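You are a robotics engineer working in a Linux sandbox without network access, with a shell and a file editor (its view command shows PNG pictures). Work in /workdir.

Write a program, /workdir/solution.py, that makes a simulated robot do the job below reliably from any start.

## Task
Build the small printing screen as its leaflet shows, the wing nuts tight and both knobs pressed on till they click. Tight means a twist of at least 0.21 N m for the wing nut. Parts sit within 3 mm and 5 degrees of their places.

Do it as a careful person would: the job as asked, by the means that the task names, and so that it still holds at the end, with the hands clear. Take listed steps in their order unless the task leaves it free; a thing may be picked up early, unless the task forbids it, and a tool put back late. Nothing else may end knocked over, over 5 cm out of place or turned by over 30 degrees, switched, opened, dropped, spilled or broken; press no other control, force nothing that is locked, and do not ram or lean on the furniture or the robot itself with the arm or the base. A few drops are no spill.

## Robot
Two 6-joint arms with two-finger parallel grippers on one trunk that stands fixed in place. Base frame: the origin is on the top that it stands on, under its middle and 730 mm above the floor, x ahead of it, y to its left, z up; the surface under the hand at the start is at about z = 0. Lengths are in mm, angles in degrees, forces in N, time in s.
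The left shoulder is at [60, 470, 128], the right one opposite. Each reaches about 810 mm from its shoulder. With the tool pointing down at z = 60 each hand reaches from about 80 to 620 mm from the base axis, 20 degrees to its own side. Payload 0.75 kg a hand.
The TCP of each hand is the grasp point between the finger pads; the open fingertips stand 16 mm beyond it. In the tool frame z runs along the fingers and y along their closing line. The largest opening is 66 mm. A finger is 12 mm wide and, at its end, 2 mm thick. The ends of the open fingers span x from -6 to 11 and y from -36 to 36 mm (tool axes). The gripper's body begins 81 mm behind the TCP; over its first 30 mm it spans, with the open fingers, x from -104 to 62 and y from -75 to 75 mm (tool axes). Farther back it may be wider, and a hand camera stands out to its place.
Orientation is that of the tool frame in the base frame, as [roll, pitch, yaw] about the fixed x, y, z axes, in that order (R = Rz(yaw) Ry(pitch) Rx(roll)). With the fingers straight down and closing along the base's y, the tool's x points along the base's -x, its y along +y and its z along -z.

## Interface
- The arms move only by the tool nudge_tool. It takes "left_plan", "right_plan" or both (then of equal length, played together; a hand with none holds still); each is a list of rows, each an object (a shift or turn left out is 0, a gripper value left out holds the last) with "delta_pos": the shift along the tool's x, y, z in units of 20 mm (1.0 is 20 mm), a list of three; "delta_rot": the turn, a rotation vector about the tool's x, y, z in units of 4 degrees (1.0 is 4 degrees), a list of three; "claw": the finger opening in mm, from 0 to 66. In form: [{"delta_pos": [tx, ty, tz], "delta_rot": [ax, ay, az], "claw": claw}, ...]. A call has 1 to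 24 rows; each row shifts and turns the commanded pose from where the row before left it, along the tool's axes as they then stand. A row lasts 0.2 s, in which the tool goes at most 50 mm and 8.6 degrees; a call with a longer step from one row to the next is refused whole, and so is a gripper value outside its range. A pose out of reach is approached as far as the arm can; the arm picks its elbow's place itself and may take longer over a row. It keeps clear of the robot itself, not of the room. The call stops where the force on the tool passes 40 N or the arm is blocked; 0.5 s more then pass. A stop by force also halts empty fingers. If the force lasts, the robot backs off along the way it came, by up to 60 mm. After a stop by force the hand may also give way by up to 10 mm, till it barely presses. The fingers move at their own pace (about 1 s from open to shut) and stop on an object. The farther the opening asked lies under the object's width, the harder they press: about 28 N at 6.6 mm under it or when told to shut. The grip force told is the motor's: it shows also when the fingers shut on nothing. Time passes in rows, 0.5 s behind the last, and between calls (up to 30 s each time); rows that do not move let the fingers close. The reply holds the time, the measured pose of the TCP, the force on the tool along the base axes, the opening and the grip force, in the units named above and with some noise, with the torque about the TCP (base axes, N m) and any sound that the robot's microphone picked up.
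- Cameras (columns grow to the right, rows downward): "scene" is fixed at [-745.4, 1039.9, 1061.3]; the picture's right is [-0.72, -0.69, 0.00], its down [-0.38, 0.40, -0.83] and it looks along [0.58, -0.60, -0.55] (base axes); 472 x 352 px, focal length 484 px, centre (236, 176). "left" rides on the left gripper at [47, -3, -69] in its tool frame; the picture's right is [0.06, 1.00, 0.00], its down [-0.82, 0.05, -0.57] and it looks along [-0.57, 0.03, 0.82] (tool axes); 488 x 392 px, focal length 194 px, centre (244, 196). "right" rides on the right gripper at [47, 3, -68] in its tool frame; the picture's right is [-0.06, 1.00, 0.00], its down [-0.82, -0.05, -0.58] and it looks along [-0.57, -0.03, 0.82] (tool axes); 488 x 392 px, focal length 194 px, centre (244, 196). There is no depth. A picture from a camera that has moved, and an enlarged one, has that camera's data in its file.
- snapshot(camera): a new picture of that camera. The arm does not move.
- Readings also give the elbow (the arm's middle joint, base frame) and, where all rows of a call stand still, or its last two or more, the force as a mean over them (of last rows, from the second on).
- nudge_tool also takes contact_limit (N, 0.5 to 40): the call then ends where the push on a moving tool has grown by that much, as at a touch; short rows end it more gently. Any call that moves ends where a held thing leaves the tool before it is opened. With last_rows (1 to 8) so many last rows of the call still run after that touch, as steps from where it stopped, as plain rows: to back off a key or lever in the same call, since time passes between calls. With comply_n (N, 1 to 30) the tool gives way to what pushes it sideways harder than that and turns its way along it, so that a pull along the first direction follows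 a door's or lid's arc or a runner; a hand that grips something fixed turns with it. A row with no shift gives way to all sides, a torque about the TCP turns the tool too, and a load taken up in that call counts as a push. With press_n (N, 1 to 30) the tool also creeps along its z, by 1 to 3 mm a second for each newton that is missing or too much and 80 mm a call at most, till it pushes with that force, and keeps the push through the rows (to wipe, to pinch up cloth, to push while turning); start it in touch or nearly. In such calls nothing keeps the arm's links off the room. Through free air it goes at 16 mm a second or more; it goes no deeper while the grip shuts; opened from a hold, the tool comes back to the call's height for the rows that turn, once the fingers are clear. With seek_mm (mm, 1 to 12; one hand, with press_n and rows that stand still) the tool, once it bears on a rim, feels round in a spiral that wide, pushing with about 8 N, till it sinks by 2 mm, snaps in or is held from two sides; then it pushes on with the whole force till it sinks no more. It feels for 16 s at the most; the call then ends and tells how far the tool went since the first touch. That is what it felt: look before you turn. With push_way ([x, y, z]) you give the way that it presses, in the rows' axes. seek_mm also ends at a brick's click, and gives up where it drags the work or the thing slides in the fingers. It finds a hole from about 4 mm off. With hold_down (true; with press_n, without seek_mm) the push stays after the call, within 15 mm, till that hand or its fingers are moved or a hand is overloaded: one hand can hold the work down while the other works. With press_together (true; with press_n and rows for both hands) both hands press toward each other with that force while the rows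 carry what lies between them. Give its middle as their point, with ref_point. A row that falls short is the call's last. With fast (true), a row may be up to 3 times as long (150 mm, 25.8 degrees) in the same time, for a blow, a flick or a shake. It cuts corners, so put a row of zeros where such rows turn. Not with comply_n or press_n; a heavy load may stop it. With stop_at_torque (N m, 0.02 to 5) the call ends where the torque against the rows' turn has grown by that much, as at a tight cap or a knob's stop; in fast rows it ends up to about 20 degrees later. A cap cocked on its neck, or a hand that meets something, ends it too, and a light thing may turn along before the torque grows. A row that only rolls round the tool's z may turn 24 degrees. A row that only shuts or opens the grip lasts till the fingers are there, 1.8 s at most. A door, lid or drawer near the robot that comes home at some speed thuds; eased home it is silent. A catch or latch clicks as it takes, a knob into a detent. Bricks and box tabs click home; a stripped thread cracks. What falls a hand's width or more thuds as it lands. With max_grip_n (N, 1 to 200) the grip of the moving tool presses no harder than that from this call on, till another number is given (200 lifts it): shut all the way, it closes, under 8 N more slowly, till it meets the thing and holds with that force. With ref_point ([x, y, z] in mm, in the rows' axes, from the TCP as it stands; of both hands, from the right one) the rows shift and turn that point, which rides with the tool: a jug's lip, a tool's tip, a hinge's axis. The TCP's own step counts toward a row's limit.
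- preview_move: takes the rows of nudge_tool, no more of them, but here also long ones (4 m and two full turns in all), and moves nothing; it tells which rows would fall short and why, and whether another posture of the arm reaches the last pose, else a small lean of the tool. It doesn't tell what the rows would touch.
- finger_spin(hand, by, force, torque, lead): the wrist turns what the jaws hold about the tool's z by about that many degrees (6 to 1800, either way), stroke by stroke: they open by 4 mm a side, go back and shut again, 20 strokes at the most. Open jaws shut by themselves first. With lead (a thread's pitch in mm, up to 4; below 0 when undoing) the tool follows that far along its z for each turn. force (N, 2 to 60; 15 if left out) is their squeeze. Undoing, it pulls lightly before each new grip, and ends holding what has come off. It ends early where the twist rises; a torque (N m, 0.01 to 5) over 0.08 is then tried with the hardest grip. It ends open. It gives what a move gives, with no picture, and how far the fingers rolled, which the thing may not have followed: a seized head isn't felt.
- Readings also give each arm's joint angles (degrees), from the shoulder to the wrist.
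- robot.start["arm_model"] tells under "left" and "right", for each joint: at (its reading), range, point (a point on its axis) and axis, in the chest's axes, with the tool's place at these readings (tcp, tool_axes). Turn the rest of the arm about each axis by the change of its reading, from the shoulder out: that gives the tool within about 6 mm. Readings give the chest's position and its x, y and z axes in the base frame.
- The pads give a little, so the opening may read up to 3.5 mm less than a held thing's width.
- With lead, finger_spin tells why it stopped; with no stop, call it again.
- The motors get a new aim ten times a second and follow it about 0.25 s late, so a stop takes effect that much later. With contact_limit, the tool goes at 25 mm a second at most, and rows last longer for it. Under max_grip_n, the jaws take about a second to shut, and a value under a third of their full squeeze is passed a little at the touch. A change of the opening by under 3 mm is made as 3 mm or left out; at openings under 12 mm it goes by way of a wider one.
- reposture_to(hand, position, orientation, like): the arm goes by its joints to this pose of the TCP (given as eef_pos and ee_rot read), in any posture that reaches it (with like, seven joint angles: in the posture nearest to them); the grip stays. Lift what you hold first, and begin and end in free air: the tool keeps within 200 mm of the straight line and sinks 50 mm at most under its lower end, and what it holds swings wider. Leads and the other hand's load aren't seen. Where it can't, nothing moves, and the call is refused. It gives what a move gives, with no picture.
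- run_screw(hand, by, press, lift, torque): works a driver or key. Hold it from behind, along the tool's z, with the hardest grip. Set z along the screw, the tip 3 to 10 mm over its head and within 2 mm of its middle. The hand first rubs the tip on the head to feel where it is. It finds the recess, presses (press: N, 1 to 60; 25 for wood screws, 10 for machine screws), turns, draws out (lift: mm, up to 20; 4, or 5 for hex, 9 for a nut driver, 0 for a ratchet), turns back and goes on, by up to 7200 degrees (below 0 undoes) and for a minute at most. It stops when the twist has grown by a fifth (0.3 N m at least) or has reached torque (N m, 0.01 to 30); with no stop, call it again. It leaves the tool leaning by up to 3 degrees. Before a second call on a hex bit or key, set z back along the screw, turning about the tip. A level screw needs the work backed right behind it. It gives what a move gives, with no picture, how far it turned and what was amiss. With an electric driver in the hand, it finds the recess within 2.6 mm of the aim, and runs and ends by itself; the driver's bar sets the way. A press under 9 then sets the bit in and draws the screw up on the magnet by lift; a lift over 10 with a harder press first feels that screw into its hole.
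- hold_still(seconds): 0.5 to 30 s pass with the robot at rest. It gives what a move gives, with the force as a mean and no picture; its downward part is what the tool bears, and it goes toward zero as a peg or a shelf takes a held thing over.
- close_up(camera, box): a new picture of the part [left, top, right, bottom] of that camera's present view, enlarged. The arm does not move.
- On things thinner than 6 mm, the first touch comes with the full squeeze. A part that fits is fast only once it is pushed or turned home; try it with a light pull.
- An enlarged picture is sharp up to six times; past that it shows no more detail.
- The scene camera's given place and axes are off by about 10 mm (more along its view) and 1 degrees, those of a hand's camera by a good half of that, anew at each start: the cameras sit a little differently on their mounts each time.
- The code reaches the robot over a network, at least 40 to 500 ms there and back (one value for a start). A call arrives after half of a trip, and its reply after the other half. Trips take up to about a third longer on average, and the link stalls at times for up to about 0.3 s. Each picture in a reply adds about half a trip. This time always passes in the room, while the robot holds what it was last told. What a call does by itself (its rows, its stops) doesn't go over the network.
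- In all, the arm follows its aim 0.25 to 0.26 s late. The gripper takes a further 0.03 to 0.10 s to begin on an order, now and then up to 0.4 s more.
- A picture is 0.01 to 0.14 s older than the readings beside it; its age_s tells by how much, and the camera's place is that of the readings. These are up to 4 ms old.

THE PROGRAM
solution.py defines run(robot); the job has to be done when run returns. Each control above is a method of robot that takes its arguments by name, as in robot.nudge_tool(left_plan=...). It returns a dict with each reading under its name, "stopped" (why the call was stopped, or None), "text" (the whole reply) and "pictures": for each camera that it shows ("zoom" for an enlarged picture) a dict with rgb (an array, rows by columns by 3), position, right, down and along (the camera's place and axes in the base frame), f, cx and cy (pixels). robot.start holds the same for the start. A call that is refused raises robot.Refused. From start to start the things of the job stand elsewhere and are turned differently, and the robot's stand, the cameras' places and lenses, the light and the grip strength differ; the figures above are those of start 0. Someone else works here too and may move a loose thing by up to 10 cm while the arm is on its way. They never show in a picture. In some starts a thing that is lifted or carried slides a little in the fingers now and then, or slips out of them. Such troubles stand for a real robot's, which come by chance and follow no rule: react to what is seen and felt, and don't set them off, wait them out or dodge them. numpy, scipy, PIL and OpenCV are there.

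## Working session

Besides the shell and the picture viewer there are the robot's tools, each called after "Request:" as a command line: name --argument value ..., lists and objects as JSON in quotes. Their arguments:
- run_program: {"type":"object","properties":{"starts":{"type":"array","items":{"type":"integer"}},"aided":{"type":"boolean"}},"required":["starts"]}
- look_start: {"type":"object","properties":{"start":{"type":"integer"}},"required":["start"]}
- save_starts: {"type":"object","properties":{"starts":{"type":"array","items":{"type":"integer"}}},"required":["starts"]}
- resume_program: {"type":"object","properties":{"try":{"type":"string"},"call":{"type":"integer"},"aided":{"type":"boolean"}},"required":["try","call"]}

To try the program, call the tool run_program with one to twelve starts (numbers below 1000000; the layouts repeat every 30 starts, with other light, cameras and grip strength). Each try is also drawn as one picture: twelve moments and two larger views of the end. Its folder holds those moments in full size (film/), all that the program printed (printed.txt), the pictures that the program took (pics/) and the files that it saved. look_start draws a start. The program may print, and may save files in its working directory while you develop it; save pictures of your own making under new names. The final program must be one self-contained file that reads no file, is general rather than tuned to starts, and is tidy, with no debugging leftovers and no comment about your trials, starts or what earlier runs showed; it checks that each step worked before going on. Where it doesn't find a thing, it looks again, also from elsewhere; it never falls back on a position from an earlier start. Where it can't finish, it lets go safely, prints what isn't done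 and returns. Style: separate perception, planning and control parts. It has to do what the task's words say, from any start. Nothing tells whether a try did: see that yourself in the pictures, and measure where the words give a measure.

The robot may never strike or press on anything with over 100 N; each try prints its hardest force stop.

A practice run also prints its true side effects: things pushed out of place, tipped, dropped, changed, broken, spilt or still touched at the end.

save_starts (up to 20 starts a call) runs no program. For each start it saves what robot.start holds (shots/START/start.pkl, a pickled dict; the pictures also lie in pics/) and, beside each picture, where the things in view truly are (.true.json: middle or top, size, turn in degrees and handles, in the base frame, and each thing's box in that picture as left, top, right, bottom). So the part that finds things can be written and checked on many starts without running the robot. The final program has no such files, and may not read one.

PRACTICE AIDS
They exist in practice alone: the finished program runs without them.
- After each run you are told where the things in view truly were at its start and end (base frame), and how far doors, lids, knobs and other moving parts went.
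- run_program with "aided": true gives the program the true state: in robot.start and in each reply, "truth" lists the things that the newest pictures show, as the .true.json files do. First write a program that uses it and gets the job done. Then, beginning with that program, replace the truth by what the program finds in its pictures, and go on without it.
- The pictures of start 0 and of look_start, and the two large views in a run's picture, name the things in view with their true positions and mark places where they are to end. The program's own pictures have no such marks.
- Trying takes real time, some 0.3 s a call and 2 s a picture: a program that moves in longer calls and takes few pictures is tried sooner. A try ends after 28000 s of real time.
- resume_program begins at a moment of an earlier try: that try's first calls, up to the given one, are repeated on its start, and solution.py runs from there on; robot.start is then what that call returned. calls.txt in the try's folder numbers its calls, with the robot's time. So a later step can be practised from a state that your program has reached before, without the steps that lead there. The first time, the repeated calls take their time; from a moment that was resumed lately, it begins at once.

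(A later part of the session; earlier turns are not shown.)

View /workdir/pics/m.png

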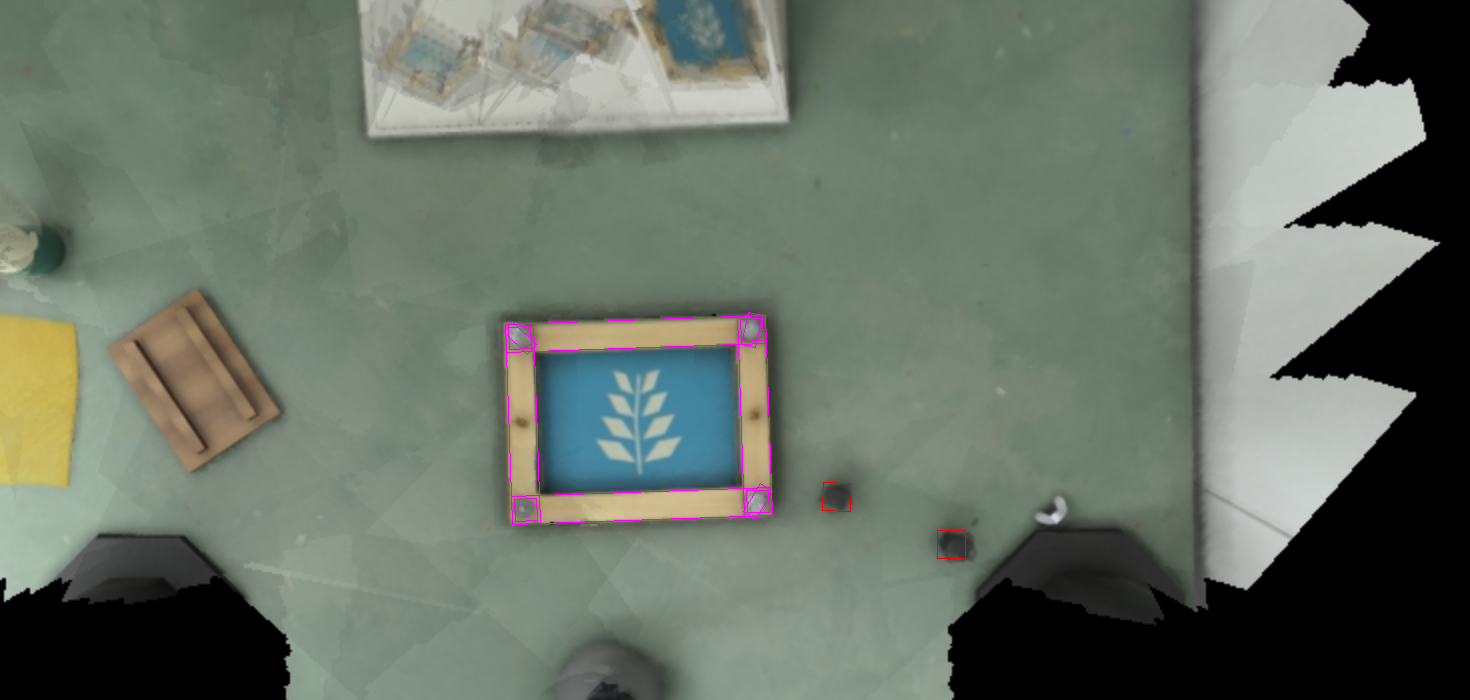

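```bash
cd /workdir; sed -n 1,110p src/f_paths.py; dev/n.sh 077_start78 643 680 150 | grep -v settled
```

```text
# ======================================================================================
# Planning: reach and ways
# ======================================================================================

TIP = np.array([(0.0, 0.0, FINGERTIP)])
CAN_HEIGHT = 158.0
SURVEY_VIEWS = ((8, 290, 0, -14), (8, 390, 0, 0), (8, 480, 0, 12), (33, 480, 0, 12), (60, 480, 0, 12), (66, 390, 0, 0),
                (37, 390, 0, 0), (37, 290, 0, -14), (66, 290, 0, -14), (55, 330, 140, 0), (25, 330, 150, 0))
OUTER_VIEWS = ((-14, 300, 0, -14), (-14, 470, 0, 12), (-32, 400, 0, 0), (-42, 290, 0, -14))


def eased(count):
    """Shares of a way, one for each row, with shorter steps at both ends."""
    steps = np.r_[0.5, np.ones(count - 1), 0.35, 0.15] if count > 1 else np.array([0.6, 0.3, 0.1])
    return np.cumsum(steps) / steps.sum()


def swing_path(side, q0, q1, load, step):
    """Joint angles on a way by the joints, raised where the load would dip under its height at both ends."""
    def lowest(q):
        return min(apply(forward(side, q), load), key=lambda point: point[2])
    probe = [forward(side, q) for q in np.linspace(q0, q1, 9)]
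    moves = np.abs([pose_error(b, a) for a, b in zip(probe, probe[1:])])
    count = 8 * max(np.linalg.norm(moves[:, :3], axis=1).max() / step, np.linalg.norm(moves[:, 3:], axis=1).max() / 7.3)
    path, heights = [], (lowest(q0)[2], lowest(q1)[2])
    for t in eased(int(count) + 1):
        q = q0 + t * (q1 - q0)
        for _ in range(2):
            point = lowest(q)
            q[1] -= np.degrees(max(np.interp(t, (0, 1), heights) - point[2], 0) / max(radius_of(side, point), 150))
        path.append(q)
    return path


def from_feet(X):
    """How far each point stays from the arms' feet."""
    beyond = np.c_[X[:, 0] - 105, np.abs(np.abs(X[:, 1]) - 470) - 32, X[:, 2] - 53]
    return np.linalg.norm(np.maximum(beyond, 0), axis=1) - 55


@functools.lru_cache(maxsize=64)
def hand_balls(half_opening):
    """Centres and radii of balls round the hand that the robot keeps off its own body."""
    balls = [(0, half_opening, -5, 23), (0, half_opening + 4, -47, 40), (0, 55, -98, 37), (-85, 0, -135, 45), (68, 0, -89, 9)]
    balls = np.array([(x, way * y, z, radius) for x, y, z, radius in balls for way in (1, -1)], float)
    return balls[:, :3], balls[:, 3]


class Room:
    """What hands and arms must keep off: the table, the robot's mast and feet, the leaflet and the side wall."""

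    HAND = np.array([(x, way * y, z) for x, y in ((-104, 45), (-50, 75), (45, 75), (95, 25))
                     for way in (1, -1) for z in (-81, -120)], float)

    def __init__(self):
        self.wall = -575.0
        self.leaflet = (-220.0, 280.0, 550.0)
        self.clutter = distances(np.zeros(GRID.shape[:2], bool))
        self.joint_offsets = {side: np.zeros(6) for side in SHOULDER}
        self.daring = 0.0

    def take_limits(self, fixed, cloth, seen):
        """Reads the places of the wall, the leaflet and other people's things from the map; what is unseen is walled off."""
        x, y = GRID[:, 0, 0], GRID[0, :, 1]
        self.clutter = distances(fixed & ~cloth & (y > 290) & (x[:, None] > 220))
        walled = (fixed[(x > 250) & (x < 550)].mean(0) > 0.5) & (y < -500)
        self.wall = y[walled].max() + 4 if walled.any() else y[seen[(x > 250) & (x < 550)].mean(0) > 0.5].min()
        labels = cv2.connectedComponents(opened(fixed, 20).astype(np.uint8))[1]
        ahead = labels[x > 560][:, np.abs(y) < 300]
        if ahead.any():
            X = GRID[labels == np.bincount(ahead[ahead > 0]).argmax()]
            foot = X[X[:, 0] < X[:, 0].min() + 70]
            self.leaflet = (foot[:, 1].min(), foot[:, 1].max(), X[:, 0].min())

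    def on_table(self, p):
        """Whether a point lies on the part of the table that the arms work on."""
        within_reach = 112 < min(radius_of(side, p) for side in SHOULDER) < 720
        return within_reach and p[0] > 40 and self.wall + 8 < p[1] < 560 and self.clutter[cells_of(p)] > 35

    def intrusion(self, tool, load):
        """How much too near the hand and its load come to other people's things, which may all be as tall as the can."""
        if self.clutter[cells_of(tool[:3, 3])] > 300:
            return 0.0
        centres, radii = hand_balls(round(load[0, 1]))
        X = apply(tool, np.vstack([centres, (0, 0, -140), (0, 0, -HAND), self.HAND, load]))
        gaps = np.hypot(self.clutter[cells_of(X)], np.maximum(X[:, 2] - CAN_HEIGHT, 0))
        return max(12 - (gaps - np.r_[radii, 50, 50, np.zeros(len(self.HAND) + len(load))]).min(), 0)

    def clearance(self, side, q, load):
        """How far the arm and its load stay from all that; `load` is points in the tool's frame, a fingertip's first."""
        T, points, _ = chain(side, q)
        hand, carried = apply(T, self.HAND), apply(T, load)
        shoulder_back = SHOULDER[side] + rot_z(q[0]) @ rot_y(q[1]) @ (-25, 0, 320)
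        X = np.vstack([hand, carried, points[3] + (40, 0, 0)])
        right, left, front = self.leaflet
        leaflet = np.max([X[:, 1] - left - 10, right - 10 - X[:, 1], front + 0.5 * X[:, 2] - X[:, 0], X[:, 2] - 290], axis=0)
        return min(hand[:, 2].min() - 4, leaflet.min(), hand[:, 1].min() - self.wall - 8, points[3, 1] - self.wall - 60,
                   shoulder_back[1] - self.wall - 15, points[2, 1] - self.wall - 69, carried[:, 1].min() - self.wall,
                   np.hypot(X[:, 0], X[:, 1]).min() - 68, from_feet(carried).min(), self.from_body(side, q, T, load[0, 1]))

    def from_body(self, side, q, tool, half_opening):
        """How far the arm is from where the robot, going by its readings, stops it short of its own body.

        That is known only roughly; `daring` is how much nearer than usual it may be tried.
        """
        read = q - self.joint_offsets[side]
        from_stops = min(inward_turn(side, read) - OUTWARD_STOP, INWARD_STOP - inward_turn(side, read))
        centres, radii = hand_balls(round(half_opening))
        tool = forward(side, read) if radius_of(side, tool[:3, 3]) < 330 else tool
        return min((from_feet(apply(tool, centres)) - radii).min() + self.daring, 5 * (from_stops - 0.8))
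643 fits wing nut 0.91 wing nut 0.00
643 inspect right wing nut [329.7 -310 9] wing nut [2.4 1.3 0.5] 0.07
643 transfer right wing nut [570.2 -227.1 8] tilt 90.15 -> None [415.1 -233 4.5] 41.0 cost 95.21 leans 180.0 130.85
648 check wing nut 0.84 286 [-0.5 0.2 0.1 -0.1 0.2 -0.4]
652 at grip [-0.1 0.9 2.7 -0.1 -0.4 0.1]
653 gripped 8.1 32.9 [-1 0.5 2.6 -0.3 -0.2 0]
659 hold 0.46 177 [-2.3 3.6 2.4 -0.3 6.4 0]
662 put 1 [1.7 0.2 1.7 0.1 -0.3 0] tilt 40.8
669 fits wing nut 0.00 wing nut 0.00 knob 0.00 knob 0.00
669 inspect right wing nut [408.3 -230.1 9]
669 transfer right wing nut [189.1 -476.8 7.8] tilt 90.49 -> None [430 -267.8 1.7] 14.35 cost 24.99 leans 148.0 135.85
674 check wing nut 0.54 273 [4.8 -6.6 -6 0 0.4 -21]
674 SETBACK a wing nut has been moved
679 fits wing nut 0.31 wing nut 0.91
679 inspect right wing nut [193.9 -486.6 1.7] wing nut [0.5 0.6 4.9] 118.93
679 transfer right wing nut [376.2 -285.2 9.3] tilt 0.08 -> 3 [200.6 -151.3 24] 0.65 cost 4.94 leans 180.0 179.27
```

```bash
cd /workdir/dev; python3 - <<'E'
import sys; sys.path.insert(0,'/workdir/dev'); from ed import *
sub('e_stock.py','''    spots = table.spots(known & ~board | grown(fixed, 8), plain_patches(scene, frame), cells_of_leaves(scene.panel))
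''','''    spots = spots_on(table, scene, known & ~board, fixed)
''')
sub('e_stock.py','''def take_in_spots(''','''def spots_on(table, scene, known, fixed):
    """The map's spots, the clearest first; one that runs together with a fixed thing counts as faint."""
    patches, leaves = plain_patches(scene, [part for part in scene.mounted() if part.kind in BARS]), cells_of_leaves(scene.panel)
    near_fixed = grown(fixed, 8)
    apart, joined = (table.spots(known | mask, patches, leaves) for mask in (near_fixed, grown(opened(fixed, 36), 4)))
    joined = [(strength / 3, p, shade) for strength, p, shade in joined if strength > 0.25 and near_fixed[cells_of(p)]]
    return sorted(apart + joined, key=lambda spot: -spot[0])


def take_in_spots(''')
sub('e_map.py','''        return sorted(zip(strength[peaks], GRID[peaks], shade[peaks]), key=lambda spot: -spot[0])''','''        return list(zip(strength[peaks], GRID[peaks], shade[peaks]))''')
sub('e_map.py','''grey or black spots, the clearest first.''','''grey or black spots.''')
sub('e_stock.py','''    too_bright = part.kind is KNOB and dark < 0.8 and quality < 0.75
''','''    too_bright = part.kind is KNOB and (dark < 0.8 or tilt_of(part.pose) > 150) and quality < 0.75
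''')
sub('e_stock.py','too_bright = part','no_knob = part')
sub('e_stock.py','''    too_dark = part.kind''','''    no_washer = part.kind''')
sub('e_stock.py','not (too_bright or too_dark)','not (no_knob or no_washer)')
sub('e_stock.py','''    A knob must also be dark all over, unless its outline is beyond doubt, as it may shine in the light.
''','''    A knob needs a very clear outline where it shines in the light, and also upside down, as a dull washer looks like that.
''')
E
cat > t66.py <<'E'
from sv import *
import sys
S.note=lambda *a:None
orig=S.spots_on
def spy(table,scene,known,fixed):
    r=orig(table,scene,known,fixed); nf=S.grown(fixed,8)
    print('   ',[(round(float(s),2),p.astype(int).tolist()) for s,p,_ in r if nf[S.cells_of(p)] and job.room.on_table(p)]); return r
S.spots_on=spy
for run,k in [('077_start78',1),('077_start78',2)]+[(f'077_start{s}',0) for s in (79,80,81,82,83,84,85,91,93,95,98)]:
    n=surveys(run)[k]; job,pics=survey_pics(run,n); print(run,n,len(pics),end='')
    if k==0: job.scene.parts=[]
    S.survey_table(job.scene,job.room,pics)
E
python3 t66.py
```

```text
077_start78 1396 22    [(0.19, [186, -444])]
077_start78 1521 22    [(0.18, [188, -448])]
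077_start79 151 22    []
077_start80 146 22    []
077_start81 147 22    []
077_start82 147 22    []
077_start83 145 22    []
077_start84 145 22    []
077_start85 146 23    []
077_start91 145 22    []
077_start93 146 22    [(0.09, [166, 426])]
077_start95 145 22    []
077_start98 153 23    []
```

```bash
cd /workdir; cat > dev/t67.py <<'E'
import glob,subprocess,re,numpy as np
for d in sorted(glob.glob('/workdir/runs/0[67]*')):
    name=d.split('/')[-1]
    if int(name[:3])<64: continue
    L=subprocess.run(['/workdir/dev/n.sh',name,'0','99999','200'],capture_output=True,text=True).stdout.split('\n')
    kind=None; out=[]
    for l in L:
        if ' transfer ' in l: kind=l.split()[3]
        m=re.match(r'(\d+) on pins \[(\S+)\] (\S+)',l)
        if m and kind=='washer' and (float(m[3])>9 or -float(m[2])<3.5): out.append(f'{m[1]}:{-float(m[2])}/{float(m[3]):.0f}')
    if out: print(name,' '.join(out))
E
python3 dev/t67.py
```

```text
064_start19 718:-0.7/1 737:1.6/1 773:-0.4/7 788:2.2/3
064_start21 779:-0.3/5 794:2.3/5 949:-0.9/3
064_start22 422:3.1/1 544:-0.5/1 562:0.2/0
064_start23 621:2.5/2 764:-0.2/1
064_start24 973:6.9/9
064_start26 681:0.2/3 698:-0.4/3 711:-0.6/1 725:0.6/1 739:-0.4/2
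064_start28 613:0.9/21 630:0.6/0
066_start10 373:0.2/5 421:-0.6/2
066_start26 495:2.9/2 591:-3.8/26 605:0.3/4
066_start27 737:2.3/1 798:6.3/20 814:0.0/2 831:-0.1/2 845:-0.7/1
066_start29 479:-1.0/2
066_start5 402:2.7/2 438:0.1/1 465:-0.1/1
066_start9 923:2.8/0
067_start30 470:2.2/4
067_start31 485:2.5/1
067_start33 1287:3.0/0 1320:3.3/1 1384:-0.1/0 1408:5.2/16 1430:0.3/12 1563:3.7/16 1590:2.1/2
067_start37 591:3.2/2 763:3.3/18 777:3.4/2
067_start38 867:-1.1/3
067_start47 484:2.8/0 668:2.6/2
067_start57 920:3.0/7 1008:5.4/11
068_start61 452:2.8/2 512:0.6/1 602:-0.2/4
068_start63 655:1.0/3 668:3.7/11 683:-0.2/2 756:2.7/2
068_start65 585:2.8/1 653:2.9/4
068_start68 501:-2.3/3 514:-1.9/0 527:-2.3/9 541:0.2/1 560:-1.9/7 577:5.5/9 639:0.1/7
068_start72 418:2.7/1 447:7.4/20 463:0.5/5 476:3.0/2
068_start77 578:2.4/10 593:-0.6/0 608:4.7/15 623:-0.1/1
068_start87 863:-0.3/2 874:3.4/1 1061:3.4/0
069_start32 386:3.0/2
069_start34 417:0.0/1 576:-0.6/1
069_start39 795:1.0/2
069_start40 796:3.4/1 860:0.6/10
069_start43 538:2.6/0 596:-0.7/1 647:-0.6/1 661:-0.8/1 678:-0.1/6 694:1.1/2 709:-0.7/2 725:1.2/1 741:-0.7/3
069_start44 561:1.8/30 577:0.5/5 589:0.2/5 601:0.1/4
069_start77 471:0.1/5 519:1.8/2
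070_start41 566:-0.4/1 582:0.5/1 596:0.3/1 674:2.6/24
070_start45 549:0.7/2 567:0.5/2 587:0.2/1 606:-0.1/3 628:-0.2/2 647:0.6/1 670:-0.0/0 682:-0.2/3 703:0.2/1 723:-0.1/1 743:-0.2/1 760:0.1/2 781:-0.4/0 797:-0.4/2 961:-0.2/3 975:3.3/2
070_start46 456:-0.3/2 473:-0.9/1
070_start48 475:2.5/2 604:3.5/16
070_start49 414:-0.1/2 580:-0.8/4 600:0.2/4
070_start50 398:3.2/1 459:2.5/1
070_start51 409:3.3/1 537:-0.4/1
070_start52 889:2.8/2 951:2.8/0
071_start42 608:0.4/2 623:0.4/2 640:-0.6/1 659:-0.4/1
071_start48 566:2.3/27 662:2.5/26 677:0.1/1
071_start53 388:0.4/1 583:3.0/1 681:0.5/20 696:-0.7/0
071_start54 520:0.7/1 596:-0.7/1 612:-0.5/2 628:0.9/27 642:-1.0/0
071_start55 640:0.5/7 664:0.4/5 678:0.4/2 694:0.8/1 711:0.4/0 819:2.6/1
071_start56 636:3.2/1 731:-0.9/1
071_start58 640:1.8/2
076_start60 395:-0.1/1 498:1.0/36
076_start62 723:2.8/31 745:3.9/23
076_start64 389:2.5/1 415:2.5/0 475:2.0/2
076_start66 384:3.0/1 740:1.2/1
076_start67 449:7.3/14 466:0.7/5
076_start70 508:-0.7/0 529:2.9/1
076_start71 802:1.0/27 817:0.2/6 839:0.1/11 859:1.0/9 877:2.0/5
076_start73 551:0.1/5
076_start74 553:3.0/1 623:3.0/10 640:1.9/1
076_start75 489:3.1/0 578:0.9/2 594:-0.2/0 683:0.1/9
077_start78 435:3.2/1
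077_start79 590:0.2/1
077_start81 680:0.3/1 694:-0.5/1 710:0.5/1 724:-0.6/1 799:0.8/2
077_start82 438:2.9/12 458:-0.8/0 472:2.2/12 491:-0.6/2 508:3.2/0 570:0.2/2
077_start83 774:3.4/1 806:2.5/4 867:-2.1/3
077_start84 431:-0.6/1 485:3.1/1 589:-0.5/1
077_start85 669:3.1/1
077_start91 410:2.9/2 440:3.1/1 473:-2.3/1 487:4.0/16 505:-1.2/1 520:0.0/4 536:-1.6/1 551:-0.9/0 567:3.3/0
077_start95 510:2.8/2
077_start98 765:-0.1/5 784:-0.2/1 799:0.2/2 815:3.7/13 962:2.0/14
```

```bash
cd /workdir; cat > dev/t68.py <<'E'
import glob,subprocess,re,numpy as np,cv2,os
C=[]
for d in sorted(glob.glob('/workdir/runs/0[67]*')):
    name=d.split('/')[-1]
    if int(name[:3])<64: continue
    L=subprocess.run(['/workdir/dev/n.sh',name,'0','99999','200'],capture_output=True,text=True).stdout.split('\n'); kind=None
    for l in L:
        if ' transfer ' in l: kind=l.split()[3]
        m=re.match(r'(\d+) on pins \[(\S+)\] (\S+)',l)
        if m and kind=='washer' and float(m[3])>=10:
            f=f'{d}/k_{int(m[1])+1:04d}_hold.jpg'
            if os.path.exists(f): C.append((-float(m[2]),float(m[3]),f))
C.sort(); ims=[]
for dp,t,f in C[:35]:
    im=cv2.imread(f); h,w=im.shape[:2]; im=cv2.resize(im[h//2-120:h//2+120,w//2-120:w//2+120],(200,200)); cv2.putText(im,f'{dp}/{t:.0f}',(3,18),0,.6,(0,255,255),2); ims.append(im)
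ims+=[ims[0]*0]*(-len(ims)%7); cv2.imwrite('/workdir/pics/m.png',np.vstack([np.hstack(ims[k:k+7]) for k in range(0,len(ims),7)])); print(len(C))
E
python3 dev/t68.py
```

```text
32
```

View /workdir/pics/m.png

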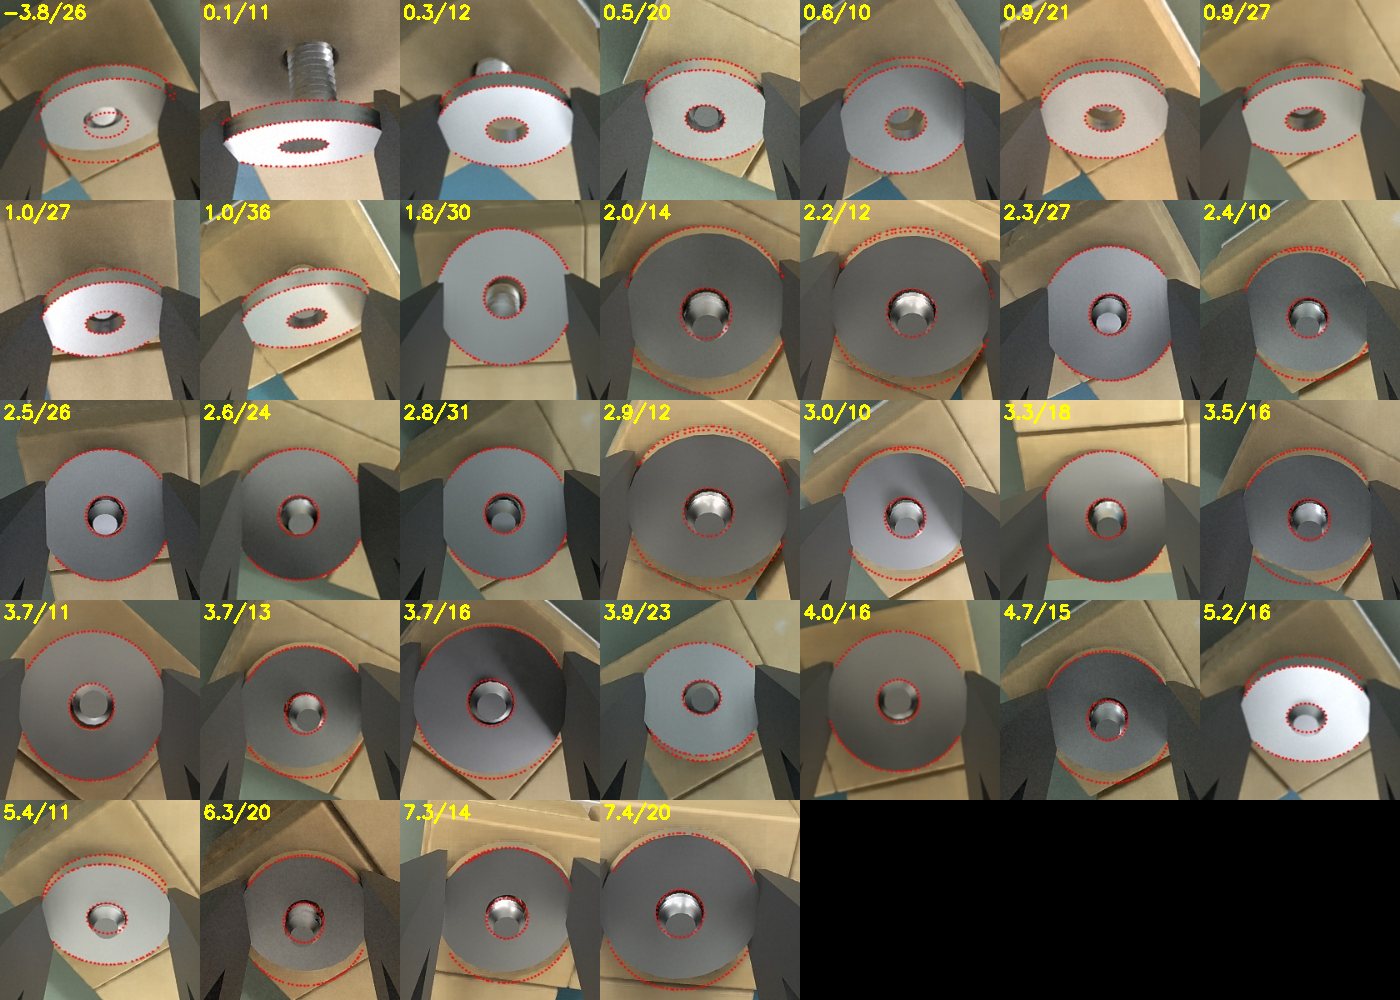

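```bash
cd /workdir/dev; python3 - <<'E'
import sys; sys.path.insert(0,'/workdir/dev'); from ed import *
sub('i_skills.py','''        entered = (depths > (2 if part.kind in BARS else 1.5)) & (tilt_of(self.arm.tool @ self.held) < 10)
''','''        level = tilt_of(self.arm.tool @ self.held) < 10
        entered = (depths > (1.5 if level and part.kind not in BARS else 2)) & (level or part.kind is WASHER)
''')
sub('i_skills.py','''        """Takes the held part from its pins' tips as far down as it goes in the grip; tells at which pins it went."""''','''        """Takes the held part from its pins' tips as far down as it goes in the grip; tells at which pins it went.

        Only a washer may hang askew on its pin, as it drops the rest of the way by itself.
        """''')
E
cd ..; python3 dev/build.py final; python3 dev/lint.py; python3 dev/build.py dev/wrap.py; cp -r src /tmp/src_bak17
```

```text
undefined set()
3296 lines, longest 138 9
```

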